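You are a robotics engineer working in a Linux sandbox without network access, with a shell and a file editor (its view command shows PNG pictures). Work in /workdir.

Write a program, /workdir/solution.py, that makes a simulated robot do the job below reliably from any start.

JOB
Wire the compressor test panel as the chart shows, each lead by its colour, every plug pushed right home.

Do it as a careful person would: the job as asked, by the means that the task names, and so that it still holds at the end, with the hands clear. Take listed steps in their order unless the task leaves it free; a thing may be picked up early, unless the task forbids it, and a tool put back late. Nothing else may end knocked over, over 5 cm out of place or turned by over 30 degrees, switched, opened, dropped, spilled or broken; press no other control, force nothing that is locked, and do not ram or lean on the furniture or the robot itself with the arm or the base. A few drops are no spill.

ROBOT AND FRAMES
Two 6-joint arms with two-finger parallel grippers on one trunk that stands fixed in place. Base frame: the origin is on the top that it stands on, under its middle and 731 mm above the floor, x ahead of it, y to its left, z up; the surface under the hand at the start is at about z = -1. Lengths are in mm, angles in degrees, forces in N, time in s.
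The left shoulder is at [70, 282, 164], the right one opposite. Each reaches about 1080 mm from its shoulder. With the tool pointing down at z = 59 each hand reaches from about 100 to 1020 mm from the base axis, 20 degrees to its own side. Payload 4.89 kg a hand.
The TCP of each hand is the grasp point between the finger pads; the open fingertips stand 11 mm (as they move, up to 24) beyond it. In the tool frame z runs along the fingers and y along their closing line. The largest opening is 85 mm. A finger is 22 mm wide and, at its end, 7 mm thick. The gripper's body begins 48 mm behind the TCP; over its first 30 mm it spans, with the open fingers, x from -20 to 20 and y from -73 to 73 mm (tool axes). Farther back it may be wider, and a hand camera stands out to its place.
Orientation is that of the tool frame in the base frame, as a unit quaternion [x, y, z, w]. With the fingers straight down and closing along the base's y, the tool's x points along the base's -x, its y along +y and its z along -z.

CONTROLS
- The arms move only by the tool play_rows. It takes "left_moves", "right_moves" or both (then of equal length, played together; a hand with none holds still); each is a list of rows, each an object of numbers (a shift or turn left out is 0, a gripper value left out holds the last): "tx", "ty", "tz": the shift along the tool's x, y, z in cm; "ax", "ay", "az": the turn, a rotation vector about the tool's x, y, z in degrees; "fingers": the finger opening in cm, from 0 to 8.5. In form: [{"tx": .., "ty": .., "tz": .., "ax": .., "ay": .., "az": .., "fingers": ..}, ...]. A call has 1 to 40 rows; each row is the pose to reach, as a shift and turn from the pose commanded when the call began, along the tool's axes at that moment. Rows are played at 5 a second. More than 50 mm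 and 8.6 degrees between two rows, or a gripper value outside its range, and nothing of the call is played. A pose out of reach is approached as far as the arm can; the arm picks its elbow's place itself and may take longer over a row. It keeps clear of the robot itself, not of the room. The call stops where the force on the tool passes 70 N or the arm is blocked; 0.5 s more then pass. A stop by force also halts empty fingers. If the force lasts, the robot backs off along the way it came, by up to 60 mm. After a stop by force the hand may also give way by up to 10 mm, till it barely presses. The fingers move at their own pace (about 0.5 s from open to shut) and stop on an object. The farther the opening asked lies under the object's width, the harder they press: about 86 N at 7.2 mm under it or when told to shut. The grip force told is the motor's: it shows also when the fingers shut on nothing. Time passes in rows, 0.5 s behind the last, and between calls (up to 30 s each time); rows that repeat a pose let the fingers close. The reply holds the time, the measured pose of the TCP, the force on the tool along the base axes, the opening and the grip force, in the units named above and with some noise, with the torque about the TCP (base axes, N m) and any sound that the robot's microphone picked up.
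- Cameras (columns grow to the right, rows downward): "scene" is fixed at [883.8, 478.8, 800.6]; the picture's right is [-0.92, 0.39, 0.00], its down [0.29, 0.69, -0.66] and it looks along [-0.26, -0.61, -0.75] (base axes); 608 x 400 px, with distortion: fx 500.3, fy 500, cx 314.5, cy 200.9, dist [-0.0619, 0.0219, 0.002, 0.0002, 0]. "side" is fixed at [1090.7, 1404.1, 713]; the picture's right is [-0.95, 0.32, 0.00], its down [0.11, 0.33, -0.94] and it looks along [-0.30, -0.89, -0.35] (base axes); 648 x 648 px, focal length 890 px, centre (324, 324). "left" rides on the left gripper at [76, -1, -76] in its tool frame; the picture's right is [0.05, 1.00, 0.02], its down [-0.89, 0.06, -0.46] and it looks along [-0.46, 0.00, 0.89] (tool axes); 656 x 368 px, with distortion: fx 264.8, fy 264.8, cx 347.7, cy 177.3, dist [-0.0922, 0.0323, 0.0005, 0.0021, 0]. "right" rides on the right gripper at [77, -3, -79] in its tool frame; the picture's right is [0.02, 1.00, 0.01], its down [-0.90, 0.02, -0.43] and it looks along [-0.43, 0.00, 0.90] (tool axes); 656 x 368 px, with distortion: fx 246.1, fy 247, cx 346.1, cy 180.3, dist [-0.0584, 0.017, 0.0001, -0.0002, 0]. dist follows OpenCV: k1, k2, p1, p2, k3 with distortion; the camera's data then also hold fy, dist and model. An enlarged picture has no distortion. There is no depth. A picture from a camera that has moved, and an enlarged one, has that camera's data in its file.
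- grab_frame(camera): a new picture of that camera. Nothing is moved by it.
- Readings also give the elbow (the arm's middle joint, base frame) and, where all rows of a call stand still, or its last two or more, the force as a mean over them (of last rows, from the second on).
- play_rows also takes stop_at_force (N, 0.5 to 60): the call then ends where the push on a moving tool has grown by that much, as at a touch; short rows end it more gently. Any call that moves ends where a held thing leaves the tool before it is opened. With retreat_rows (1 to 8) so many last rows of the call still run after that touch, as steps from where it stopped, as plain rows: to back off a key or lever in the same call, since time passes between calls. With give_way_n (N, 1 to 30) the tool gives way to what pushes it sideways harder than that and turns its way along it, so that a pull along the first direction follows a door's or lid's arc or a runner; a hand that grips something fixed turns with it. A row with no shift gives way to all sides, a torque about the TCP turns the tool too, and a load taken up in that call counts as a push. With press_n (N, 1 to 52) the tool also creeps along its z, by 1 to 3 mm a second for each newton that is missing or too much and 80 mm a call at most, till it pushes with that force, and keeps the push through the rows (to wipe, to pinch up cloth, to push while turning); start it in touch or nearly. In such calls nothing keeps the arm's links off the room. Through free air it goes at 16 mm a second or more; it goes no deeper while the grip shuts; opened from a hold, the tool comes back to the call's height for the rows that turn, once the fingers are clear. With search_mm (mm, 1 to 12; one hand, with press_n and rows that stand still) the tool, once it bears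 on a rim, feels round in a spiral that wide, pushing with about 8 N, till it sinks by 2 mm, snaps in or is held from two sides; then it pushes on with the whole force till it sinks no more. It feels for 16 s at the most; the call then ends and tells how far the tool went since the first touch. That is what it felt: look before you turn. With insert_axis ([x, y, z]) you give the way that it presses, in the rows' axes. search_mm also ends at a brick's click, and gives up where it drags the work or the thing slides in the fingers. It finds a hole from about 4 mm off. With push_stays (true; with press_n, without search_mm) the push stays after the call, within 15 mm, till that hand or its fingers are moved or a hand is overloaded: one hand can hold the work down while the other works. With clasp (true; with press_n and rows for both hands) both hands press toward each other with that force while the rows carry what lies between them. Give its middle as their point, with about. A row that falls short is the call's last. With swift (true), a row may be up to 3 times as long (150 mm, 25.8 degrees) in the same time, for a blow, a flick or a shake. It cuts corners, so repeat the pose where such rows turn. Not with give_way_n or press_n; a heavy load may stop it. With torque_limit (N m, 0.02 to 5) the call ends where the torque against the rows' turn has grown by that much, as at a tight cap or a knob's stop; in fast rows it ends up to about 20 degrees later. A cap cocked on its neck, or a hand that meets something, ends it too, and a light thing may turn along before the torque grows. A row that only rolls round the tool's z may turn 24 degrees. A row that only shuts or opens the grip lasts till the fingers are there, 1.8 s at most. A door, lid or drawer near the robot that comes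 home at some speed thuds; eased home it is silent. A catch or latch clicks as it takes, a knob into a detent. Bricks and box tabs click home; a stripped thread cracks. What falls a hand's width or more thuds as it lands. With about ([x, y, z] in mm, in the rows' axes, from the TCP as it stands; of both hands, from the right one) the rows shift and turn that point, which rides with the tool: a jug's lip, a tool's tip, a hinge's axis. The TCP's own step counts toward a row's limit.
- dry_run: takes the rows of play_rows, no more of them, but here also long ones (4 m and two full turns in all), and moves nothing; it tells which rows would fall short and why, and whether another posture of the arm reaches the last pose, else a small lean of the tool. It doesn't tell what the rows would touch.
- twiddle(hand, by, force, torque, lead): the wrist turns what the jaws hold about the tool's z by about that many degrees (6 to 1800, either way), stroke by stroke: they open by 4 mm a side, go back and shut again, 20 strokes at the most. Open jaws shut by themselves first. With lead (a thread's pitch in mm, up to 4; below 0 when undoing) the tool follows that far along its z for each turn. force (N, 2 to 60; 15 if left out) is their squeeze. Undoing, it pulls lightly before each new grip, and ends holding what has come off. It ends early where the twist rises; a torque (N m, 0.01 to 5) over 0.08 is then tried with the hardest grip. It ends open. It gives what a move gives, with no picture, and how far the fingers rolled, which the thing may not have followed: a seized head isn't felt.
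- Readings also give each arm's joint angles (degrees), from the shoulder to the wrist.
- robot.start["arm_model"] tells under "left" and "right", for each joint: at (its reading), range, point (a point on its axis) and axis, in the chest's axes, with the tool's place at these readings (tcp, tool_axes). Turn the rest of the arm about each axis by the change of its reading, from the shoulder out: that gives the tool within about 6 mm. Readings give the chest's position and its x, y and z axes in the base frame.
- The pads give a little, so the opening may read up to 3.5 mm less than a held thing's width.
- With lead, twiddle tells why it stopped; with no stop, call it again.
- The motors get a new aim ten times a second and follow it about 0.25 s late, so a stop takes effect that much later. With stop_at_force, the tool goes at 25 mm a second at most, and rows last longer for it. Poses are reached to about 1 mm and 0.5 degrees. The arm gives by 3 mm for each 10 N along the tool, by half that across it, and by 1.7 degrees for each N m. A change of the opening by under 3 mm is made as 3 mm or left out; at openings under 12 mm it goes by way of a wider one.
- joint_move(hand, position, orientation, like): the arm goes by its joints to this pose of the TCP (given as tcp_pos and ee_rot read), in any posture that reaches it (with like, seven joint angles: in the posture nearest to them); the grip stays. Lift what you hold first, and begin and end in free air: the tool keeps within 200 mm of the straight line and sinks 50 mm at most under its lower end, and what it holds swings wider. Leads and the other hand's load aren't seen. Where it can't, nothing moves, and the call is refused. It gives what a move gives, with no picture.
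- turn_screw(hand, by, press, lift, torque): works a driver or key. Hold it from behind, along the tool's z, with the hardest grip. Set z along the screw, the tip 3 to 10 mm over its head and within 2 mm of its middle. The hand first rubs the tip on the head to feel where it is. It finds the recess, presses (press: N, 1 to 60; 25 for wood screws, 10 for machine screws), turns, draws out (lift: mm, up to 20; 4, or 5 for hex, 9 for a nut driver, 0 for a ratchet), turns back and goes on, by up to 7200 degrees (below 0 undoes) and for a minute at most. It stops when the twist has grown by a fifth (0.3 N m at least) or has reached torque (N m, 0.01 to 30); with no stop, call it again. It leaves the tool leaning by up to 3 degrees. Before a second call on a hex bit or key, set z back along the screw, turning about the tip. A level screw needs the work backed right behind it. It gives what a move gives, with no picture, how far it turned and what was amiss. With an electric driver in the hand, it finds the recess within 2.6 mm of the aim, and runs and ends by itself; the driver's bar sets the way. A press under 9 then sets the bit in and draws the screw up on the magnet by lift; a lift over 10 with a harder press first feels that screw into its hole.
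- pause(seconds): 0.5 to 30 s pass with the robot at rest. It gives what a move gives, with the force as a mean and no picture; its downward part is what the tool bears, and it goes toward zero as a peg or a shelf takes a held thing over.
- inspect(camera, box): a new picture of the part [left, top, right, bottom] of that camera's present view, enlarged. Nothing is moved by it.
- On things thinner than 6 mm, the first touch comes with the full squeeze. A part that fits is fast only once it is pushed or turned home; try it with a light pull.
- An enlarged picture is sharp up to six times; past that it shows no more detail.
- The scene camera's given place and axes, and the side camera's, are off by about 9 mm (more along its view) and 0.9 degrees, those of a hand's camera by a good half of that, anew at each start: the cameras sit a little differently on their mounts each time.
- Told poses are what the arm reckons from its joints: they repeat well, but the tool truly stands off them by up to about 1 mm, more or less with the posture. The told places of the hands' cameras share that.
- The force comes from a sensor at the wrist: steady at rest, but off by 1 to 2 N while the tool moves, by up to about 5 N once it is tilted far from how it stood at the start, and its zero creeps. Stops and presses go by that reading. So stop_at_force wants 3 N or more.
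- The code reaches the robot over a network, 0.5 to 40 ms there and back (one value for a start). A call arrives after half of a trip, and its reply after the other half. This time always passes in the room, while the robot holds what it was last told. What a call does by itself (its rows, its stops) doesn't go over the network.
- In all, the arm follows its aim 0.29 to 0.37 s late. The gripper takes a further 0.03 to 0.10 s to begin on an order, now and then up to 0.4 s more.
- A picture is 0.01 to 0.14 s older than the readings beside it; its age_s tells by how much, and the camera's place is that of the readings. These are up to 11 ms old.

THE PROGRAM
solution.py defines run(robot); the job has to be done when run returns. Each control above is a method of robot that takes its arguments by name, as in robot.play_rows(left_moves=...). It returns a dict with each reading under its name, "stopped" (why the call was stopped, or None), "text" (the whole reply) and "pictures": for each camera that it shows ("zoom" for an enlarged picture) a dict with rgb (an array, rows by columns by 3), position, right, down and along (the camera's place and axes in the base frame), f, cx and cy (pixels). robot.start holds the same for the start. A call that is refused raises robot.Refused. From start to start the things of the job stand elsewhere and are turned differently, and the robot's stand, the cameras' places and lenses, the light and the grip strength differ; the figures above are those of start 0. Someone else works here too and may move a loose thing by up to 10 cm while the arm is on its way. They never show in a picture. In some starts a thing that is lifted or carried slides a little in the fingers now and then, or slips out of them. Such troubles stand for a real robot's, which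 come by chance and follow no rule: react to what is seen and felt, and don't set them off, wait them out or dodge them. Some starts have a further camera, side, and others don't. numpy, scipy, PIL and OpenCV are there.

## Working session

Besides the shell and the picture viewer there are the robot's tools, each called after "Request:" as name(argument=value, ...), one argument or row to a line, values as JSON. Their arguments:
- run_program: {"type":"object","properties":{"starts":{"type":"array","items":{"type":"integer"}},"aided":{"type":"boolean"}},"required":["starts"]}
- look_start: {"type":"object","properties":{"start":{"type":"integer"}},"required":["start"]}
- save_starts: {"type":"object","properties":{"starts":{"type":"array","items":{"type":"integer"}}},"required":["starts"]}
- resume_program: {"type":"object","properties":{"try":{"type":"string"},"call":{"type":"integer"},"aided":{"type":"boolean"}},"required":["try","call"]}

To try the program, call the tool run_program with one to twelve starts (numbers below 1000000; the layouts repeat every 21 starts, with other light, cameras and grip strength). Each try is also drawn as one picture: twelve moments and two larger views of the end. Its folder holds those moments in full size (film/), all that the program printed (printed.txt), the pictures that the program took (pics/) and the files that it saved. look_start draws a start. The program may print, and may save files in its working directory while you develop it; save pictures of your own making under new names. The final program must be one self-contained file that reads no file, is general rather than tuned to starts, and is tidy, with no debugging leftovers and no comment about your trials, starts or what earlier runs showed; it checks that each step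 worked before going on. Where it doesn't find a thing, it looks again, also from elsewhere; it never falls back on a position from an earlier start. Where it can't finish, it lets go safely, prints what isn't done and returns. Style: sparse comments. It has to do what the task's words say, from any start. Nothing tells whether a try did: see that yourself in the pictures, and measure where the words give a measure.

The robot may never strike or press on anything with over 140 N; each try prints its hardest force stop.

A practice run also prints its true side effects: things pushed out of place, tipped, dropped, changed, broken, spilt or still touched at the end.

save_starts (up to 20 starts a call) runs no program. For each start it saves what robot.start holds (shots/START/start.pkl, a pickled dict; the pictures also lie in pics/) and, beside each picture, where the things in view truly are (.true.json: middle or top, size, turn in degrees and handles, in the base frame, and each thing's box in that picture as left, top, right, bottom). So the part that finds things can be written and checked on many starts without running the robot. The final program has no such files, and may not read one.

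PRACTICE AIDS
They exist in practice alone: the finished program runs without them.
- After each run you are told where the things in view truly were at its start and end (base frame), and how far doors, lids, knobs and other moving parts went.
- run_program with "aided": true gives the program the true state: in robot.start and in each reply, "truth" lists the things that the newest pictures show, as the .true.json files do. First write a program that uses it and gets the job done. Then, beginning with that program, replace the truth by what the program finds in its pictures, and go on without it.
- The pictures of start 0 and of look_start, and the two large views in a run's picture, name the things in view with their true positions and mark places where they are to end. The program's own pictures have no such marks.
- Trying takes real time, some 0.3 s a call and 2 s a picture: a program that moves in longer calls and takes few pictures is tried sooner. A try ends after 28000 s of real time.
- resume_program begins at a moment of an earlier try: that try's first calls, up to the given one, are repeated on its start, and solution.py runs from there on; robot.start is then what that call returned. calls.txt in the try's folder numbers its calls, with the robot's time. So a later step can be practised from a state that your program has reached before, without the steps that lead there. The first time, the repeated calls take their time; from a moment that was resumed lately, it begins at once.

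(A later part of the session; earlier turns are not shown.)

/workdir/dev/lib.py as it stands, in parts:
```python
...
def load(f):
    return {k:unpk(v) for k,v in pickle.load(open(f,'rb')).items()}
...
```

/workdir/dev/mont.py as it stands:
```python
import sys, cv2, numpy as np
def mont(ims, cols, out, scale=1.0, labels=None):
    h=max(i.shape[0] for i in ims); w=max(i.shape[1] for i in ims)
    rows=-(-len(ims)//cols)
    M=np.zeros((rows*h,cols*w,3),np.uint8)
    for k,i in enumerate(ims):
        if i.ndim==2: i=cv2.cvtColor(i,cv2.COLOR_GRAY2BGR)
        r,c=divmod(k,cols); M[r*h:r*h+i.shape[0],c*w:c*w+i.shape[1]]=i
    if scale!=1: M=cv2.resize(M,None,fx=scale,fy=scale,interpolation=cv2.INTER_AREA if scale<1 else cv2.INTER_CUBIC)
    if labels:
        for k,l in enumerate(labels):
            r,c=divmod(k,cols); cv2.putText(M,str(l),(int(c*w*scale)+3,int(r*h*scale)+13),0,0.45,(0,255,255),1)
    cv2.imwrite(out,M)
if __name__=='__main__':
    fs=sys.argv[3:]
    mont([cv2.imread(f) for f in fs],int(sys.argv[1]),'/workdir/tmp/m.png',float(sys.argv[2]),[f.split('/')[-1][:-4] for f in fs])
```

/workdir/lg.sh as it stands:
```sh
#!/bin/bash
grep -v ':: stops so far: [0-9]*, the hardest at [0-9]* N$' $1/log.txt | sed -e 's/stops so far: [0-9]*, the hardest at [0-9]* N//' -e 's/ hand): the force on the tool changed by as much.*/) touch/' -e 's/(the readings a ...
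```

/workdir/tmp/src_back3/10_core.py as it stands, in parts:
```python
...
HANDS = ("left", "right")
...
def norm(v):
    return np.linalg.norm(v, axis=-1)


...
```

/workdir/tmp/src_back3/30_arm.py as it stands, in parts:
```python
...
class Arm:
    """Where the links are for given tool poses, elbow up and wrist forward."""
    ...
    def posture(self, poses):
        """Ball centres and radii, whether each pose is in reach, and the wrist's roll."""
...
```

View /workdir/runs/035_start58/film.png

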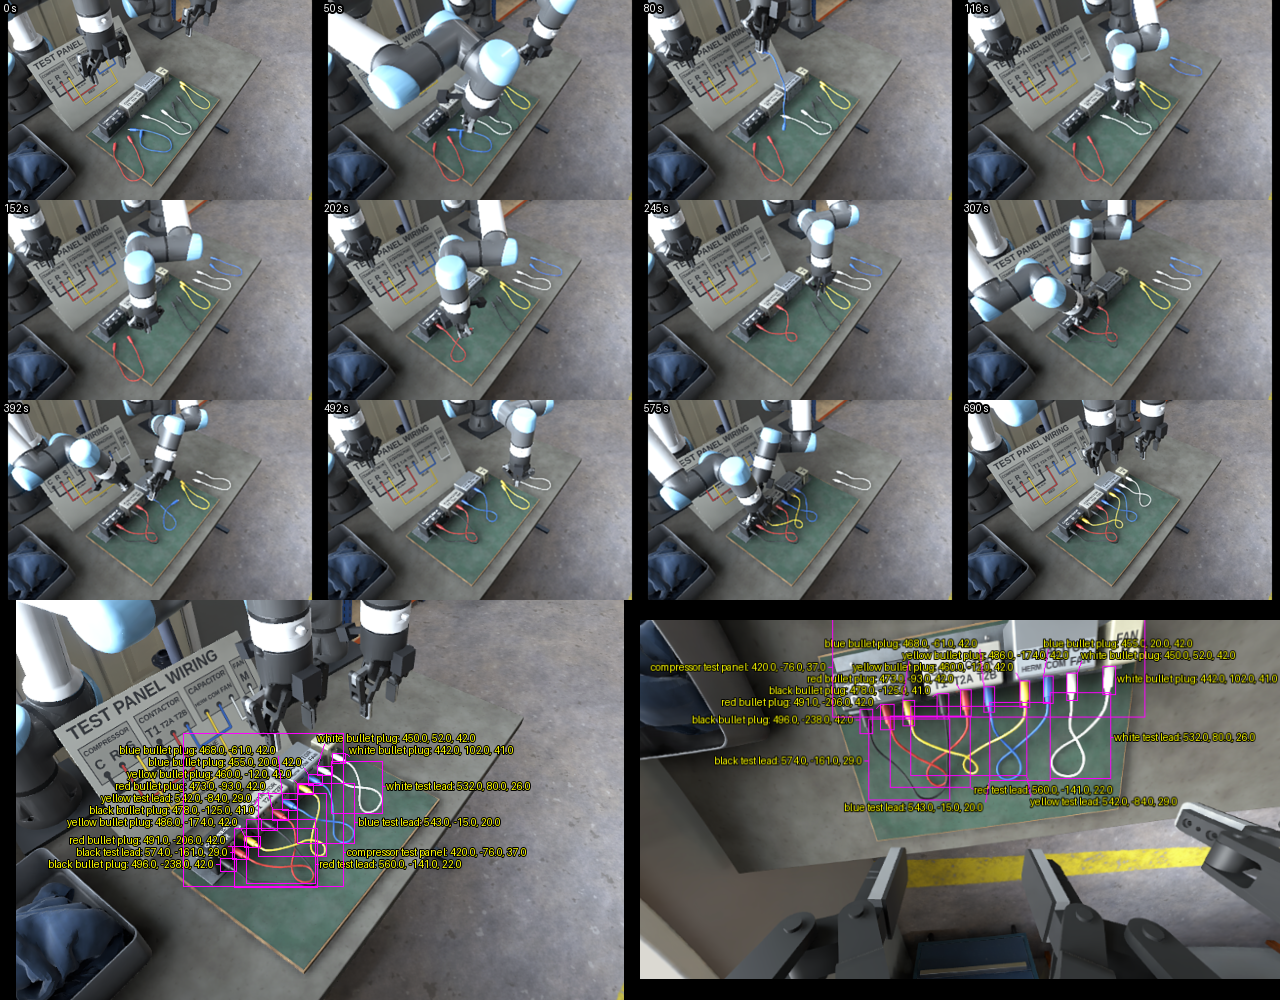

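```bash
cd /workdir && ./lg.sh runs/035_start54 190 | awk '$1>150 && $1<580' | grep -v loose | head -150
```

```text
152.1 close [('red', 0.9, 4), ('red', 0.92, 3), ('red', 0.9, 4), ('red', 0.91, 4)]
152.1 grasp 707 red left 1 -60.0 -60.0 [ 26 -199 -31] -6 plug 156.36 [-52 -4 -3] 19.5
158.8 shut 10.08 [-0.6 0.8 1.2]
158.8 hoist -191 -191 -4 False [[-30, 3], [-32, -10], [-15, 2], [-15, 2], [-15, 2], [0, 0]]
177.0 :: left hand out of reach, approached as far as the arm can: row 15 (row 15: the arm would meet the other arm; short by 7.0 mm and 0.0 degrees)
179.8 back [-0.77 0.32 -1.21] [0.4 0.95 0.9 ] [-66 -31 -12]
179.8 held 0.87 [-0.66 0. -0.12] 0.21 [-6 9 -7]
182.9 push 0 [2.5 0. 0. ] 2.98 [ 3.99 -0.57 0.92] [ 4.94 -2.89 -0.5 ] [-1.86 1.41 0.6 ] 35.9
184.1 push 1 [-1.5 -0.87 -0.95] 1.03 [ 2.06 -0.49 0.82] [ 6.68 -0.39 0.5 ] [-13.64 1.55 3.2 ] 35.7
185.2 :: the left forearm leant on something, up to 12 N heard: snap
185.2 push 2 [-5.5 -0.98 -1.6 ] -0.92 [ 0.24 -0.49 1. ] [ 6.52 -3.52 1. ] [-16.73 4.03 4.6 ] 35.8
187.8 :: the right forearm leant on something, up to 19 N
188.7 :: right hand out of reach, approached as far as the arm can: row 1 (row 1: the arm would meet the other arm; short by 16.0 mm and 0.0 degrees)
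188.7 attempts 353
188.7 way 3 24 [ 47.18 500. 18.56 500. 36.76]
196.1 grasp 183 red left 4 None -60.0 [ 97 -67 -32] 0 plug 17.34 [-90 -1 0] 19.5
207.2 close [('red', 0.89, 2), ('red', 0.89, 2), ('red', 0.44, 8), ('red', 0.89, 2), ('red', 0.89, 2), ('red', 0.44, 8)]
207.2 grasp 171 red left 4 None -60.0 [ 96 -65 -31] 0 plug 5.0 [-89 -1 0] 19.5
213.4 shut 10.08 [-0.5 -0.1 0.6]
222.7 back [-0.19 0.22 0.28] [-0.01 0.1 0.2 ] [53 9 -9]
222.7 held 0.75 [-1.13 0. -0.36] -1.95 [ -5 -39 3]
222.7 local 4 [-0.36 1.68 0. -0.2 0. ]
225.8 push 0 [2.5 0. 0. ] 3.82 [4.59 0.73 1.34] [5.17 0.55 2.1 ] [-0.21 0.08 0.1 ] 36.0
226.9 push 1 [-1.5 0.16 -0.17] -0.31 [0.74 0.41 1.34] [6.74 0.92 1.6 ] [-13.1 -0.68 3. ] 36.2
228.1 :: heard: snap
228.1 push 2 [-5.5 0.44 -0.49] -2.02 [-0.87 0.81 1.35] [11.71 -1.37 4. ] [-18.98 -1.21 2.6 ] 35.8
234.3 grasp 662 black left 0 60.0 60.0 [ 87 47 -32] 0 plug 17.72 [ 1 0 -1] 19.5
244.1 close [('black', 0.8, 1), ('black', 0.81, 1), ('black', 0.81, 1), ('black', 0.82, 1)]
244.1 grasp 666 black left 0 60.0 60.0 [ 86 47 -31] 0 plug 21.46 [0 0 0] 19.5
250.3 shut 10.08 [-0.2 0.1 0.5]
250.3 hoist 106 106 0 False [[0, 0], [0, 0], [0, 0], [0, 0], [0, 0], [0, 0]]
262.9 way 1 15 [ 18.11 500. 26.52 500. 10.56]
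270.4 back [-0.55 -0.01 0.34] [-1.82 1.12 -0.1 ] [-35 -41 -11]
270.4 held 0.75 [-0.96 -0. -0.4 ] -0.54 [-5 0 0]
270.4 local 3 [ 0.4 1.82 0. -0.13 0. ]
273.6 push 0 [2.5 0. 0. ] 3.92 [ 3.91 -0.63 1.3 ] [4.41 0.15 1.7 ] [-6. 2.6 0.9] 35.1
274.7 :: heard: snap
274.7 push 1 [-1.5 0.05 -0.29] -0.85 [ 0.3 -0.3 1.19] [ 5.19 -1.58 0.9 ] [-11.2 1.36 3.4 ] 35.5
278.0 way 2 14 [ 47.99 500. 33.86 500. 21.7 ]
282.1 grasp 303 black left 3 None 60.0 [104 47 -32] 0 plug 9.25 [-72 0 0] 19.49
293.8 close [('black', 0.85, 1), ('black', 0.85, 1), ('black', 0.85, 1), ('black', 0.84, 1)]
293.8 grasp 266 black left 3 None 60.0 [104 48 -31] 0 plug 5.0 [-72 0 0] 19.49
300.0 shut 10.08 [-0.1 0.5 1. ]
305.4 :: left hand out of reach, approached as far as the arm can: row 17 (row 17: the arm would meet the other arm; short by 11.0 mm and 6.0 degrees)
308.1 back [-0.78 0.19 -0.16] [-2.69 1.74 1. ] [-35 -31 -12]
308.1 held 0.74 [-1.08 0. -0.83] 1.33 [-11 8 -1]
311.3 push 0 [2.5 0. 0. ] 4.24 [ 4.21 -0.14 1.62] [ 3.53 -2.16 1.8 ] [-5.44 2.17 1.8 ] 35.7
312.3 :: stopped in row 2 (left hand): the arm was blocked (arm near the other arm); the commanded pose is now the measured one
312.3 push 1 [-1.5 -0.65 -0.26] 2.78 [ 2.8 -0.48 1.63] [-2.51 -0.05 0.8 ] [-0.33 1.27 0.7 ] 35.8
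313.2 pull [-0.5 -1.96 1. ]
316.1 :: right hand out of reach, approached as far as the arm can: row 4 (row 4: the arm would meet the other arm; short by 12.0 mm and 0.0 degrees)
318.3 :: right hand out of reach, approached as far as the arm can: row 1 (row 1: the arm would meet the other arm; short by 6.0 mm and 0.0 degrees)
321.1 back [-0.48 -0.78 0.04] [-1.5 0.96 0.6 ] [-35 -31 -12]
321.1 held 0.74 [0.44 0. 0.73] -2.71 [-5 10 0]
322.5 :: left hand out of reach, approached as far as the arm can: row 3 (row 3: the arm would meet the other arm; short by 4.0 mm and 0.0 degrees)
323.7 :: left hand out of reach, approached as far as the arm can: row 2 (row 2: the arm would meet the other arm; short by 5.0 mm and 0.0 degrees)
323.7 push 0 [2.5 0. 0. ] 17.01 [17.01 -0.35 -0.64] [-0.54 -0.66 0.4 ] [-1.62 0.14 1. ] 36.4
325.1 :: the right forearm leant on something, up to 16 N stopped in row 5 (left hand): the arm was blocked (forearm on the other arm); the commanded pose is now the measured one
325.1 push 1 [-1.5 -0.2 -0.68] 12.11 [12.12 0.22 0.35] [-0.04 -0.61 -0.1 ] [-0.77 0.63 1.4 ] 35.8
326.0 :: the right forearm leant on something, up to 5 N
326.0 pull [-0.41 -0.85 0.5 ]
328.7 :: right hand out of reach, approached as far as the arm can: row 4 (row 4: the arm would meet the other arm; short by 4.0 mm and 0.0 degrees)
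330.6 :: stopped in row 1 (left hand): the arm was blocked (arm near the other arm); the commanded pose is now the measured one
332.5 :: stopped in row 1 (left hand): the arm was blocked (arm near the other arm); the commanded pose is now the measured one
337.3 :: stopped in row 4 (left) touch
337.3 laid [ 86.51 60. -14.73] 2.67 11.6
343.9 grasp 405 black left 3 None 60.0 [ 79 58 -32] 0 plug 8.28 [-49 0 0] 19.49
354.8 close [('black', 0.85, 1), ('black', 0.83, 1), ('black', 0.85, 1), ('black', 0.84, 1)]
354.8 grasp 374 black left 3 None 60.0 [ 78 58 -32] 0 plug 13.38 [-48 0 0] 19.49
361.1 shut 10.08 [0. 0.3 1.2]
361.1 way 1 16 [ 69.11 500. 49.97 500. 11.97]
366.3 :: left hand out of reach, approached as far as the arm can: row 16 (row 16: the arm would meet the other arm; short by 6.0 mm and 1.0 degrees)
369.1 back [-0.42 0.62 0.45] [-1.66 1.54 0.3 ] [-35 -31 -12]
369.1 held 0.79 [-0.73 0. -0.46] -0.89 [-6 9 0]
371.7 :: stopped in row 4 (left hand): the arm was blocked (arm near the other arm); the commanded pose is now the measured one
371.7 push 0 [2.5 0. 0. ] 9.43 [ 9.43 -0.13 0.84] [ 0.37 -0.67 -0.3 ] [-0.2 0.99 0.9 ] 36.5
372.6 pull [ 0.52 -1.15 -0.3 ]
375.3 :: right hand out of reach, approached as far as the arm can: row 4 (row 4: the arm would meet the other arm; short by 10.0 mm and 0.0 degrees)
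377.1 :: stopped in row 1 (left hand): the arm was blocked (arm near the other arm); the commanded pose is now the measured one
378.9 :: stopped in row 1 (left hand): the arm was blocked (arm near the other arm); the commanded pose is now the measured one
380.6 :: stopped in row 1 (left hand): the arm was blocked (arm near the other arm); the commanded pose is now the measured one
385.6 :: stopped in row 5 (left) touch
385.6 laid [ 86. 60. -14.59] 1.43 11.6
392.0 grasp 684 black left 3 None 60.0 [ 79 58 -33] 24 plug 159.25 [-23 9 21] 27.5
404.0 close [('black', 0.84, 2), ('black', 0.82, 2), ('black', 0.83, 2), ('black', 0.83, 1)]
404.0 grasp 662 black left 3 None 60.0 [ 78 59 -31] 24 plug 166.91 [-33 12 18] 23.37
410.6 shut 10.08 [-0.1 0.1 0.8]
410.6 way 1 14 [ 21.94 500. 46.29 500. 28.56]
417.5 back [-1.44 0.5 -0.69] [-4.87 1.53 1.2 ] [ -5 -30 -5]
417.5 held 0.28 [-6.08 -0. -2.28] -29.03 [-5 2 24]
423.4 back [-1.43 0.4 -0.39] [-5.23 1.1 2.7 ] [ -5 -30 -5]
423.4 held 0.29 [-5.96 -0. -3.04] -32.11 [-5 2 24]
429.1 back [-1.41 0.2 -0.79] [-5.2 -0.21 2.6 ] [ -5 -30 -5]
429.1 held 0.29 [-6.09 -0. -2.06] -28.83 [-5 2 24]
434.9 back [-1.53 0.39 -0.69] [-5.21 -0.11 3.1 ] [ -5 -30 -5]
434.9 held 0.26 [-5.94 -0. -3. ] -31.75 [-5 2 24]
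436.6 way 2 11 [ 16.85 500. 46.29 500. 28.4 ]
441.6 :: stopped in row 4 (left) touch
441.6 laid [ 91.6 60. -12.03] 2.3 11.6
448.2 grasp 877 black left 3 None 60.0 [ 79 63 -32] 0 plug 287.56 [-87 0 0] 36.55
459.4 close [('black', 0.83, 1), ('black', 0.83, 1), ('black', 0.83, 1), ('black', 0.82, 1)]
459.4 grasp 838 black left 3 None 60.0 [ 79 63 -31] 0 plug 277.23 [-87 -1 0] 36.55
465.9 shut 10.52 [-0.9 0. 1.4]
465.9 way 1 20 [ 68.01 500. 50.1 500. 13.49]
472.3 :: left hand out of reach, approached as far as the arm can: row 20 (row 20: the arm would meet the other arm; short by 4.0 mm and 1.0 degrees)
475.0 back [-0.53 0.39 -0.75] [-2.38 1.78 0.4 ] [-35 -31 -13]
475.0 held 0.78 [4.19 0. 1.13] -2.79 [-6 9 0]
477.6 :: stopped in row 3 (left hand): the arm was blocked (arm near the other arm); the commanded pose is now the measured one
477.6 push 0 [2.5 0. 0. ] 12.71 [12.65 -0.05 -0.59] [-0.66 -0.47 -0.2 ] [-0.23 1.28 0.7 ] 36.0
478.5 pull [-0.48 -0.25 0.1 ]
481.2 :: right hand out of reach, approached as far as the arm can: row 4 (row 4: the arm would meet the other arm; short by 9.0 mm and 0.0 degrees)
483.1 :: stopped in row 1 (left hand): the arm was blocked (arm near the other arm); the commanded pose is now the measured one
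485.1 :: stopped in row 1 (left hand): the arm was blocked (arm near the other arm); the commanded pose is now the measured one
487.1 :: stopped in row 1 (left hand): the arm was blocked (arm near the other arm); the commanded pose is now the measured one
491.9 :: stopped in row 4 (left) touch
491.9 laid [ 85.94 60. -14.58] 2.43 11.6
498.7 grasp 947 black left 3 None 60.0 [ 74 60 -32] 0 plug 277.13 [-1 0 0] 36.55
510.2 close [('black', 0.81, 1), ('black', 0.81, 1), ('black', 0.81, 1), ('black', 0.8, 1), ('black', 0.41, 12)]
510.2 grasp 942 black left 3 None 60.0 [ 73 60 -31] 0 plug 281.29 [-1 0 0] 36.55
516.8 shut 10.08 [ 0. -0.3 1. ]
516.8 way 1 14 [ 69.7 500. 50.25 500. 11.52]
521.8 :: left hand out of reach, approached as far as the arm can: row 14 (row 14: the arm would meet the other arm; short by 7.0 mm and 1.0 degrees)
524.5 back [-0.57 -0.23 -0.18] [-3.64 2.36 1.2 ] [-35 -31 -13]
524.5 held 0.79 [4.4 0. 1.83] 0.1 [-5 9 -1]
527.9 push 0 [2.5 0. 0. ] 3.27 [ 3.21 -0.4 0.26] [ 4.57 -2.57 -0.6 ] [-8.19 0.51 2.9 ] 35.0
528.9 :: heard: snap stopped in row 2 (left hand): the arm was blocked (arm near the other arm); the commanded pose is now the measured one
528.9 push 1 [-1.5 -0.77 -0.98] 1.23 [ 1.23 -0.43 0.21] [-2.82 0.03 1.1 ] [-0.43 1.36 1.1 ] 36.5
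532.8 way 2 12 [ 81.39 500. 33.62 500. 25.76]
536.5 grasp 492 yellow left 2 60.0 60.0 [ 37 174 -32] 0 plug 44.7 [-8 0 0] 27.49
548.0 close [('yellow', 0.93, 1), ('yellow', 0.94, 1), ('yellow', 0.93, 1), ('yellow', 0.93, 0)]
548.0 grasp 496 yellow left 2 60.0 60.0 [ 37 174 -31] 8 plug 44.09 [-8 1 9] 27.49
555.5 shut 9.47 [-0.5 -0.2 5.1]
555.5 hoist 178 178 5 False [[0, 0], [0, 0], [0, 0], [0, 0], [0, 0], [0, 0]]
568.3 way 1 19 [ 43.31 500. 31.01 500. 14.73]
576.9 back [-0.13 0.12 -0.19] [-0.03 1.4 0.7 ] [ 54 -51 -11]
576.9 held 0.79 [ 0.56 0. -0.07] 1.83 [-5 0 8]
579.9 push 0 [2.5 0. 0. ] 3.97 [4.82 0.07 0.57] [ 5.78 0.46 -1. ] [-0.14 1.49 0.9 ] 35.8
```

```bash
cd /workdir && cat src/30_arm.py; ls runs/035_start54 | head -20; head -c 1500 runs/035_start54/calls.txt
```

```text
# ------------------------------------------------------------ arm geometry
# A pose is (x, y, z, yaw, lean about base x, lean about base y).

FINGER_BALLS = np.array([(0, side * y, z, radius) for side in (-1, 1) for y, z, radius in
                         ((7, 12, 15), (9, -8, 16), (20, -30, 21), (43, -62, 24), (12, -70, 30))], float)
HAND_BALLS = np.array([(85, 0, -103, 25), (52, 0, -118, 15), (-42, 0, -103, 26), (0, 0, -120, 43),
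                       (0, 0, -155, 43), (0, 0, -190, 43), (0, 0, -228, 45), (0, 0, -262, 45),
                       *FINGER_BALLS])


def tool_axes(poses):
    zero = np.zeros_like(poses[..., 0])
    lean = turn(np.stack([poses[..., 4], poses[..., 5], zero], -1))
    return lean @ turn(np.stack([zero, zero, poses[..., 3]], -1)) @ DOWN


def pose_of(position, axes):
    pivot = np.cross(-UP, axes[..., 2])
    lean = unit(pivot) * np.degrees(np.arctan2(norm(pivot), -axes[..., 2, 2]))[..., None]
    spin = turn(-lean) @ axes @ DOWN
    yaw = np.degrees(np.arctan2(spin[..., 1, :1], spin[..., 0, :1]))
    return np.concatenate([position, yaw, lean[..., :2]], -1)


class Arm:
    """Where the links are for given tool poses, elbow up and wrist forward."""

    def __init__(self, hand, start):
        model = start["arm_model"][hand]
        points = np.array(model["point"], float)
        self.side = SIDE[hand]
        inward = -self.side * np.array(model["axis"][1])
        offsets = (points - points[0]) @ inward
        flat = points - offsets[:, None] * inward
        self.base = points[0] + start["chest position"]
        self.shoulder_in, self.forearm_in, self.wrist_in = offsets[[1, 3, 5]]
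        self.upper, self.fore = norm(flat[3] - flat[1]), norm(flat[4] - flat[3])
        self.link, self.tool = np.abs(np.array(model["axis"][5:7]) @ (model["tcp"] - points[5]))

    def posture(self, poses):
        """Ball centres and radii, whether each pose is in reach, and the wrist's roll."""
        axes = tool_axes(poses)
        pointing = axes[:, :, 2]
        wrist = poses[:, :3] - self.tool * pointing
        out = wrist - self.base
        radius = np.maximum(norm(out[:, :2]), self.wrist_in + 1)
        heading = np.arctan2(out[:, 1], out[:, 0]) + self.side * np.arcsin(self.wrist_in / radius)
        ahead = np.stack([np.cos(heading), np.sin(heading), 0 * heading], 1)
        leftward = np.cross(UP, ahead)
        inward = -self.side * leftward
        hinge = np.cross(pointing, leftward)
        second = wrist - self.link * unit(hinge)
        first = second - (self.wrist_in - self.forearm_in) * inward
        run, rise = np.sum((first - self.base) * ahead, 1), first[:, 2] - self.base[2]
        span = np.hypot(run, rise)
        bend = (self.upper ** 2 + span ** 2 - self.fore ** 2) / (2 * self.upper * span)
        raised = np.arctan2(rise, run) + np.arccos(np.clip(bend, -1, 1))
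        upper = self.upper * (np.cos(raised)[:, None] * ahead + np.sin(raised)[:, None] * UP)
        shoulder = self.base + self.shoulder_in * inward
        elbow = self.base + upper + self.forearm_in * inward
        top, cap = shoulder + upper, 20 * inward
        collar, cuff = 80 * unit(upper), 80 * unit(first - elbow)
        links = [(self.base + 0 * cap, shoulder + cap, 4, 64, 64), (shoulder, shoulder + collar, 3, 62, 63),
                 (shoulder + 1.5 * collar, top - 1.5 * collar, 8, 47, 47), (top - collar, top, 3, 63, 63),
                 (elbow, top + cap, 4, 66, 66), (elbow + cuff / 2, elbow + cuff, 2, 62, 60),
                 (elbow + 1.5 * cuff, first, 9, 45, 44), (first - cap, second, 5, 44, 44),
                 (second - 20 * unit(hinge), wrist, 5, 44, 44), (wrist - 20 * pointing, wrist, 1, 45, 45)]
        # The housings at the upper arm's ends are square.
        front, half = 49 * np.cross(leftward, unit(upper)), 49 * inward
        low, high = shoulder + 1.15 * collar + front, top - 1.15 * collar + front
        links += [(low - half, low + half, 6, 15, 15), (high - half, high + half, 5, 16, 16),
                  (high - half + collar / 4, top + front - half, 4, 16, 16)]
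        balls = [a[:, None] + np.linspace(0, 1, n)[:, None] * (b - a)[:, None] for a, b, n, *_ in links]
        balls.append(poses[:, None, :3] + np.einsum("nij,kj->nki", axes, HAND_BALLS[:, :3]))
        radii = np.concatenate([np.linspace(a, b, n) for *_, n, a, b in links] + [HAND_BALLS[:, 3]])
        sideways = axes[:, :, 1]
        roll = np.degrees(np.arctan2(-np.sum(sideways * hinge, 1), np.sum(sideways * leftward, 1)))
        reachable = ((span > 170) & (span < self.upper + self.fore - 16) & (norm(hinge) > 0.5)
                     & (radius > self.wrist_in + 90) & (raised < np.radians(140)))
        return np.concatenate(balls, 1), radii, reachable, roll


def finger_outline(opening):
    """Points on the fingers and their links, in the tool's frame."""
    heights, points = (0, 6, 12, 40, 47, 84, 97), []
    halves = np.r_[opening / 2 + np.array([7, 7, 14, 14, 30.5]), opening / 7 + np.array([61, 62])]
    for height in np.linspace(0, 97, 21):
        half = np.interp(height, heights, halves)
        for y in np.linspace(-half, half, 5):
            x = 11 if height < 40 else 17.5 if height > 62 and abs(y) < 26 else 13.5
            points += [(x, y, FINGERTIP - height), (-x, y, FINGERTIP - height)]
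    return np.array(points)


def finger_soles(opening):
    """Points on the sides of the fingers that meet things on the way down, tips first."""
    profile = ((0.5, 0), (2.7, 0), (4.9, 0), (7, 0), (9.5, 8), (12, 10), (14, 12),
               (4, 25), (14, 25), (4, 40), (14, 40), (21, 44), (29, 47))
    return np.array([(x, side * (opening / 2 + y), FINGERTIP - height) for y, height in profile
                     for x in np.linspace(-11, 11, 7) for side in (-1, 1)])


def box_distance(points, low, high):
    return norm(np.maximum(np.maximum(np.subtract(low, points), points - np.array(high)), 0))


def panel_distance(points, panel):
    drawn = panel.local(points) / panel.scale
    return panel.scale * np.min([box_distance(drawn, (-depth, y - half, -60), (0, y + half, PANEL_TOP))
                                 for y, half, depth in zip(BLOCK_Y, BLOCK_HALF, BLOCK_DEPTH)], 0)


def bin_distance(points, panel):
    """Distance from the ground to the right of the panel, where a bin stands."""
    return box_distance(panel.local(points), (-150, -620, -60), (25, -350, 70))


def mast_distance(points):
    """Distance from the leaning mast that stands between the arms."""
    return np.min([box_distance((points - [3, 0, 80]) @ rot("y", -13), (-40, -18, -80), (16, 18, 550)),
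                   box_distance(points, (-100, -70, 0), (45, 70, 85)),
                   box_distance(points, (-150, 0, 100), (-55, 130, 260))], 0)


def chart_distance(points, chart):
    sheet = chart.local(points) @ np.stack([CHART_DOWN, ACROSS, np.cross(CHART_DOWN, ACROSS)], 1)
    size = np.array([CHART_LENGTH, CHART_HALF, 0]) * chart.scale
    return box_distance(sheet, (0, -size[1], -4), size)
calls.txt
d001_setup.pkl
d002_survey.pkl
d003_hover.pkl
d004_survey.pkl
d005_hover.pkl
d006_survey.pkl
d007_hover.pkl
d008_held.pkl
d009_survey.pkl
d010_hover.pkl
d011_held.pkl
d012_survey.pkl
d013_hover.pkl
d014_held.pkl
d015_survey.pkl
d016_hover.pkl
d017_held.pkl
d018_held.pkl
d019_survey.pkl
1 0.1 s inspect
2 0.1 s inspect
3 2.8 s play_rows
4 2.8 s grab_frame
5 2.8 s grab_frame
6 5.7 s inspect
7 5.7 s inspect
8 5.7 s inspect
9 5.8 s inspect
10 9.3 s play_rows
11 9.3 s inspect
12 9.4 s inspect
13 9.4 s inspect
14 9.4 s inspect
15 12.8 s play_rows
16 12.8 s inspect
17 12.9 s inspect
18 12.9 s inspect
19 12.9 s inspect
20 15.3 s play_rows
21 15.3 s inspect
22 15.4 s inspect
23 15.4 s inspect
24 15.4 s inspect
25 39.0 s play_rows
26 40.5 s play_rows
27 40.5 s inspect
28 40.5 s inspect
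29 40.6 s inspect
30 40.6 s inspect
31 48.9 s play_rows
32 48.9 s inspect
33 50.2 s play_rows
34 50.3 s inspect
35 52.7 s play_rows
36 55.6 s play_rows
37 56.9 s play_rows
38 62.1 s play_rows
39 66.1 s play_rows
40 71.1 s play_rows
41 73.4 s play_rows
42 75.2 s play_rows
43 78.1 s play_rows
44 79.2 s play_rows
45 81.5 s play_rows
46 81.6 s inspect
47 81.6 s inspect
48 81.7 s inspect
49 81.7 s inspect
50 81.7 s inspect
51 93.2 s play_rows
52 93.2 s inspect
53 94.5 s play_rows
54 94.6 s inspect
55 97.4 s play_rows
56 100.3 s play_rows
57 101.6 s play_rows
58 117.6 s play_rows
59 121.8 s play_rows
60 126.8 s play_rows
61 128.8 s play_rows
62 130.3 s play_rows
63 133.1 s play_rows
64 134.2 s play_rows
65 136.5 s play_rows
66 136.5 s inspect
67 136.6 s inspect
68 136.6 s inspect
69 136.7 s inspect
70 136.7 s inspect
71 150.7 s play_rows
72 150.8 s inspect
73 152.1 s play_rows
74 152.1 s inspect
75 154.5 s play_rows
76 157.5 s play_rows
77 158.8 s play_rows
78 164.2 s play_rows
79 166.8 s pla
```

```bash
cd /workdir/dev && cat lib.py && ls && cat > t_arms.py <<'E'
from lib import *
import glob
run='../runs/035_start54'
st=pickle.load(open('../shots/12/start.pkl','rb'))
arms={h:Arm(h,st) for h in HANDS}
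print({k:v for k,v in vars(arms['left']).items()})
print(st['arm_model']['left'])
names=['base']*4+['sh']*3+['upper']*8+['top']*3+['elbow']*4+['cuff']*2+['fore%d'%i for i in range(9)]+['w1_%d'%i for i in range(5)]+['w2_%d'%i for i in range(5)]+['w3']+['sq']*15+['hand%d'%i for i in range(18)]
for f in sorted(glob.glob(run+'/d*held.pkl')):
    d=pickle.load(open(f,'rb'))
    m=d['measured']
    a,ra=arms['left'].posture(m['left'][None])[:2]; b,rb=arms['right'].posture(m['right'][None])[:2]
    g=norm(a[0][:,None]-b[0][None])-ra[:,None]-rb
    o=np.argsort(g.ravel())[:4]
    print(f[-14:],d['time'],m['left'].round(),m['right'].round(),[(names[i//len(rb)],names[i%len(rb)],round(g.ravel()[i])) for i in o])
E
python t_arms.py
```

```text
import glob,pickle,json,sys,time,os
sys.path.insert(0,'/workdir/dev')
from mont import mont
for _f in sorted(glob.glob('/workdir/src/[1-9]*.py')): exec(compile(open(_f).read(),_f,'exec'))
np.set_printoptions(suppress=True,linewidth=200,precision=2)
_RIG=[None]; VERBOSE=[False]
def log(*a):
    if VERBOSE[0]: print(*a)
def dump(*a,**k): pass
def unpk(d):
    if isinstance(d,list): return [unpk(x) for x in d]
    if not (isinstance(d,dict) and 'PIC' in d): return d
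    p=Picture.__new__(Picture); p.__dict__.update(d); p.rgb=cv2.imdecode(d['rgb'],1).astype(np.float32); p.usable=cv2.imdecode(d['usable'],0); return p
def load(f):
    return {k:unpk(v) for k,v in pickle.load(open(f,'rb')).items()}
def load_png(f,cam='side'):
    d=json.load(open(f[:-4]+'.json')); d['rgb']=cv2.imread(f)[...,::-1]; return Picture(d,cam,np.zeros(6))
def bgr(p): return np.clip(getattr(p,'rgb',p),0,255).astype(np.uint8)[...,::-1].copy()
def shim(P):
    r=Rig.__new__(Rig); r.panel=P; r.board=Frame(P.at([75,0,-34*P.scale]),P.yaw); return r
base0.py
chart0.py
e1.py
edit.py
fake.py
lib.py
main_aided.py
main_hoist.py
main_jam.py
main_look.py
main_outline.py
main_press.py
main_survey.py
main_touch.py
main_touch2.py
main_trunk.py
mk_resume.py
mont.py
ortho.py
reach.py
show.py
survey.py
t_back.py
t_board.py
t_col.py
t_col2.py
t_det.py
t_dims.py
t_edge.py
t_flow.py
t_h.py
t_held.py
t_inks.py
t_lanes.py
t_motion.py
t_plan.py
t_plugs.py
t_reach.py
t_seat.py
t_table.py
t_tint.py
t_top.py
t_touch.py
t_true_seat.py
t_trunk.py
t_x.py
words0.py
{'side': 1, 'base': array([ 60.1, 420. , 164. ]), 'shoulder_in': np.float64(138.01275), 'forearm_in': np.float64(7.047989999999997), 'wrist_in': np.float64(133.99661999999995), 'upper': np.float64(425.0477134106293), 'fore': np.float64(392.03847984645097), 'link': np.float64(100.10514999999995), 'tool': np.float64(242.03585)}
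{'at': [26.69, 18.7, 0.0, 68.27, 86.99, 90.0, 26.7], 'range': [[-170.0, 170.0], [-95.0, 112.0], [0.0, 0.0], [2.0, 164.0], [-66.0, 273.0], [-170.0, 170.0], [-175.0, 175.0]], 'point': [[60.0, 420.0, 0.0], [-2.0, 296.7, 0.0], [-2.0, 296.7, 0.0], [178.6, 352.5, 402.6], [528.4, 176.7, 423.3], [471.3, 63.3, 423.3], [560.7, 18.4, 323.3]], 'axis': [[0.0, 0.0, -1.0], [0.4491, 0.8935, 0.0], [0.0, 0.0, 0.0], [0.4491, 0.8935, 0.0], [-0.4491, -0.8935, 0.0], [0.8935, -0.4491, 0.0003], [-0.0003, 0.0002, 1.0]], 'slides': [False, False, False, False, False, False, False], 'tcp': [560.8, 18.3, 181.3], 'tool_axes': [[-1.0, -0.0002, -0.0003], [-0.0002, 1.0, -0.0002], [0.0003, -0.0002, -1.0]]}
/d008_held.pkl 179.8 [ 468. -326.  102.   -6.    9.   -7.] [ 365. -285.   66.  -66.  -31.  -12.] [('hand0', 'hand2', 21), ('fore4', 'w3', 42), ('fore4', 'hand7', 42), ('fore3', 'w3', 44)]
/d011_held.pkl 222.7 [ 484. -173.   84.   -6.  -40.    4.] [ 374. -208.   71.   54.    9.   -9.] [('hand0', 'hand2', 46), ('hand11', 'hand2', 57), ('hand12', 'hand2', 67), ('hand10', 'hand11', 68)]
/d014_held.pkl 270.4 [ 466. -352.   98.   -6.    0.   -0.] [ 362. -318.   66.  -36.  -42.  -12.] [('hand0', 'hand2', 35), ('hand0', 'w1_0', 41), ('hand0', 'hand11', 50), ('hand0', 'fore8', 51)]
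/d017_held.pkl 308.1 [ 483. -239.   97.  -12.    9.   -1.] [ 374. -215.   68.  -36.  -32.  -13.] [('hand0', 'hand2', 14), ('hand0', 'hand3', 36), ('hand0', 'hand12', 43), ('w2_0', 'fore8', 44)]
/d018_held.pkl 321.1 [ 477. -248.   96.   -6.   10.    0.] [ 374. -216.   68.  -36.  -32.  -13.] [('hand0', 'hand2', 31), ('w2_0', 'fore8', 39), ('w2_0', 'w1_0', 39), ('w1_4', 'w1_0', 39)]
/d021_held.pkl 369.1 [ 480. -243.   98.   -6.    9.   -1.] [ 374. -214.   68.  -36.  -31.  -13.] [('hand0', 'hand2', 24), ('w2_0', 'fore8', 42), ('w1_4', 'w1_0', 43), ('w2_0', 'w1_1', 43)]
/d024_held.pkl 417.5 [ 497. -240.   98.   -6.    2.   24.] [ 378. -209.   68.   -5.  -31.   -5.] [('hand0', 'hand2', 63), ('hand0', 'w1_0', 66), ('hand0', 'fore8', 72), ('hand16', 'hand2', 73)]
/d025_held.pkl 423.4 [ 497. -240.   98.   -6.    2.   24.] [ 378. -209.   68.   -5.  -31.   -5.] [('hand0', 'hand2', 62), ('hand0', 'w1_0', 66), ('hand0', 'fore8', 73), ('hand16', 'hand2', 73)]
/d026_held.pkl 429.1 [ 497. -240.   98.   -6.    2.   24.] [ 378. -209.   68.   -5.  -31.   -5.] [('hand0', 'hand2', 63), ('hand0', 'w1_0', 65), ('hand0', 'fore8', 72), ('hand16', 'hand2', 72)]
/d027_held.pkl 434.9 [ 497. -240.   98.   -6.    2.   24.] [ 378. -209.   68.   -5.  -31.   -5.] [('hand0', 'hand2', 63), ('hand0', 'w1_0', 65), ('hand0', 'fore8', 72), ('hand16', 'hand2', 73)]
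/d030_held.pkl 475.0 [ 480. -244.   97.   -7.   10.   -0.] [ 374. -215.   67.  -35.  -31.  -13.] [('hand0', 'hand2', 26), ('hand0', 'w1_0', 43), ('w2_0', 'fore8', 43), ('w1_4', 'w1_0', 44)]
/d033_held.pkl 524.5 [ 481. -241.   98.   -5.    9.   -1.] [ 374. -215.   68.  -36.  -31.  -13.] [('hand0', 'hand2', 23), ('w2_0', 'fore8', 42), ('w2_0', 'w1_1', 43), ('w1_4', 'w1_0', 43)]
/d036_held.pkl 576.9 [ 478. -289.  100.   -6.    1.    8.] [ 369. -264.   62.   54.  -51.  -11.] [('hand0', 'w1_0', 20), ('hand0', 'fore8', 37), ('hand0', 'w1_1', 51), ('hand0', 'hand11', 57)]
/d039_held.pkl 613.9 [491. -97.  91.  -6. -30.   3.] [ 361. -123.   70.   55.   20.   -2.] [('hand0', 'hand2', 43), ('hand11', 'hand2', 61), ('hand12', 'hand2', 69), ('hand0', 'hand3', 70)]
/d042_held.pkl 663.4 [ 486. -146.   91.   -5.  -30.    2.] [ 378. -177.   70.   55.   19.  -10.] [('hand0', 'hand2', 43), ('hand11', 'hand2', 55), ('hand12', 'hand2', 64), ('hand10', 'hand11', 65)]
/d045_held.pkl 699.8 [494. -65.  91.  -6. -30.   3.] [365. -92.  70.  55.  20.  -2.] [('hand0', 'hand2', 43), ('hand11', 'hand2', 62), ('hand12', 'hand2', 70), ('hand0', 'hand3', 70)]
/d048_held.pkl 749.8 [498. -33.  91.  -5. -30.   3.] [368. -60.  70.  55.  20.  -2.] [('hand0', 'hand2', 43), ('hand11', 'hand2', 62), ('hand12', 'hand2', 70), ('hand0', 'hand3', 70)]
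/d051_held.pkl 787.7 [502.  16.  91.  -5. -30.   3.] [394. -13.  70.  55.  19. -10.] [('hand0', 'hand2', 43), ('hand11', 'hand2', 57), ('hand10', 'hand11', 65), ('hand12', 'hand2', 66)]
```

```bash
cd /workdir && ls runs/035_start54/film | head -20; cat dev/main_touch.py | head -80; ls runs | tr '\n' ' '
```

```text
00_0s.png
01_49s.png
02_78s.png
03_127s.png
04_172s.png
05_220s.png
06_278s.png
07_344s.png
08_429s.png
09_537s.png
10_670s.png
11_809s.png


def run(robot):
    rig = Rig(robot)
    get_bearings(rig)
    withdraw(rig)
    rest = dict(rig.aim)
    out = []
    def marks():
        res = {}
        for cam in rig.fixed_cameras:
            p = rig.shoot(cam, chart_corners(rig.chart))
            for i, m in enumerate(CHART_LABELS):
                q = m.find(p, rig.chart, 22)
                if q is not None: res[cam, i] = q * norm(rig.chart.origin - p.told_eye) / p.focal[0]
        return res
    def moved(a, b):
        d = sorted(norm(a[k] - b[k]) for k in a if k in b)
        return (d[int(len(d) * 0.6)] if d else -1), len(d)
    first = marks()
    for hand, headings in (('right', (-14, -4, 6, 18, 30)), ('left', (-46, -38, -30))):
        arm = rig.arms[hand]
        for hd in headings:
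            ahead = rot('z', hd) @ OUT; inward = -SIDE[hand] * np.cross(UP, ahead)
            poses = np.array([np.r_[(arm.base + 134 * inward + r * ahead)[:2], 170, hd, 0, 0] for r in np.arange(420, 880, 2.0)])
            balls, radii, ok, _ = arm.posture(poses)
            gap = (chart_distance(balls, rig.chart) - radii)[:, :27].min(1)
            rest_gap = (chart_distance(balls, rig.chart) - radii)[:, 27:].min(1)
            use = ok & (rest_gap > 10)
            poses, gap = poses[use], gap[use]
            if not len(gap) or gap.min() > 0 or gap[0] < 4: log('skip', hand, hd); continue
            idx = sorted({int(np.argmax(gap <= g)) for g in np.arange(10, -26, -2.0) if gap.min() <= g})
            other = OTHER[hand]
            wait = np.array([330, SIDE[other] * 560, 380, 0, 0, 0])
            try:
                rig.travel({hand: [poses[max(idx[0] - 10, 0)]], other: [wait]})
            except Failed:
                log('noway', hand, hd); continue
            base = marks(); trace = []
            log('drift', moved(first, base))
            for i in idx:
                rig.move(hand, poses[i], stride=12, rest=1)
                d, n = moved(base, marks())
                trace.append((round(float(gap[i]), 1), round(float(d), 1), n))
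                out.append(dict(hand=hand, hd=hd, joints=rig.state[hand + '_joint angles'], d=d, n=n, gap=gap[i], chart=rig.chart.vector(), base=arm.base, pose=rig.measured(hand)))
                if d > 1.2: break
            log(hand, hd, trace)
            rig.move(hand, poses[max(idx[0] - 10, 0)], stride=12)
            pickle.dump(out, open('touch.pkl', 'wb'))
    withdraw(rig)
002_start0 003_start0 004_start0 005_start0 007_start12 008_start12 009_start12 010_start12 010_start13 010_start14 010_start15 010_start18 010_start8 011_start0 012_start0 012_start13 012_start3 013_start0 013_start13 013_start3 014_start0 014_start12 014_start15 015_start0 015_start3 015_start7 016_start1 016_start17 016_start4 017_start10 017_start11 017_start16 017_start18 017_start19 017_start2 017_start5 017_start6 017_start9 018_start12 018_start15 018_start4 019_start12 019_start17 020_start12 021_start0 021_start12 021_start18 022_start0 022_start2 022_start3 023_start0 023_start2 023_start3 024_start1 024_start15 024_start5 025_start44 025_start46 025_start48 025_start50 025_start51 025_start55 026_start48 027_start45 027_start49 027_start52 027_start53 027_start56 027_start60 028_start49 029_start49 030_start49 031_start49 032_start49 033_start49 034_start49 035_start49 035_start54 035_start58 035_start59 035_start69 035_start81 
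```

```bash
cd /workdir && ls runs/035_start54/pics | head -5; ls runs/035_start54/pics | wc -l; ls runs/035_start54 | tail -8; python -c "
import cv2,numpy as np
a=[cv2.imread('runs/035_start54/film/'+f) for f in ('04_172s.png','06_278s.png','08_429s.png','05_220s.png')]
print(a[0].shape)
cv2.imwrite('tmp/m.png',np.vstack([np.hstack(a[:2]),np.hstack(a[2:])]))"; cat dev/main_touch2.py
```

```text
000_left.json
000_left.png
000_right.json
000_right.png
000_scene.json
350
d051_held.pkl
d052_survey.pkl
film
film.png
log.txt
pics
printed.txt
solution.py
(400, 640, 3)


def run(robot):
    rig = Rig(robot)
    get_bearings(rig)
    withdraw(rig)
    rest = dict(rig.aim)
    out = []
    def marks():
        res = {}
        for cam in rig.fixed_cameras:
            p = rig.shoot(cam, chart_corners(rig.chart))
            for i, m in enumerate(CHART_LABELS):
                q = m.find(p, rig.chart, 22)
                if q is not None: res[cam, i] = q * norm(rig.chart.origin - p.told_eye) / p.focal[0]
        return res
    def moved(a, b):
        d = sorted(norm(a[k] - b[k]) for k in a if k in b)
        return (d[int(len(d) * 0.6)] if d else -1), len(d)
    P = rig.panel
    rig.travel({'right': [np.array([300, -290, 480, 0, 0, 0])], 'left': [np.r_[P.at([60, -60, 60]), 0, 0, 0]]}, dict.fromkeys(HANDS, 0))
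    base = marks()
    for x in (60, 150):
        for y in range(-110, -221, -6):
            rig.move('left', np.r_[P.at([x, y, 12]), 0, 0, 0], rest=1)
            d, n = moved(base, marks())
            out.append(dict(hand='left', hd=x, joints=rig.state['left_joint angles'], d=d, n=n, gap=y, chart=rig.chart.vector(), base=rig.arms['left'].base, pose=rig.measured('left'), elbow=rig.state['left_elbow']))
            if d > 1.2 or 'leant' in rig.state['text']: break
        log('left', x, y, d, rig.state['left_joint angles'], rig.state['left_elbow'])
        dump('lean', views=[rig.shoot(c) for c in rig.fixed_cameras])
        rig.move('left', np.r_[P.at([60, -60, 40]), 0, 0, 0]); base = marks()
    pickle.dump(out, open('touch.pkl', 'wb'))
    withdraw(rig)
```

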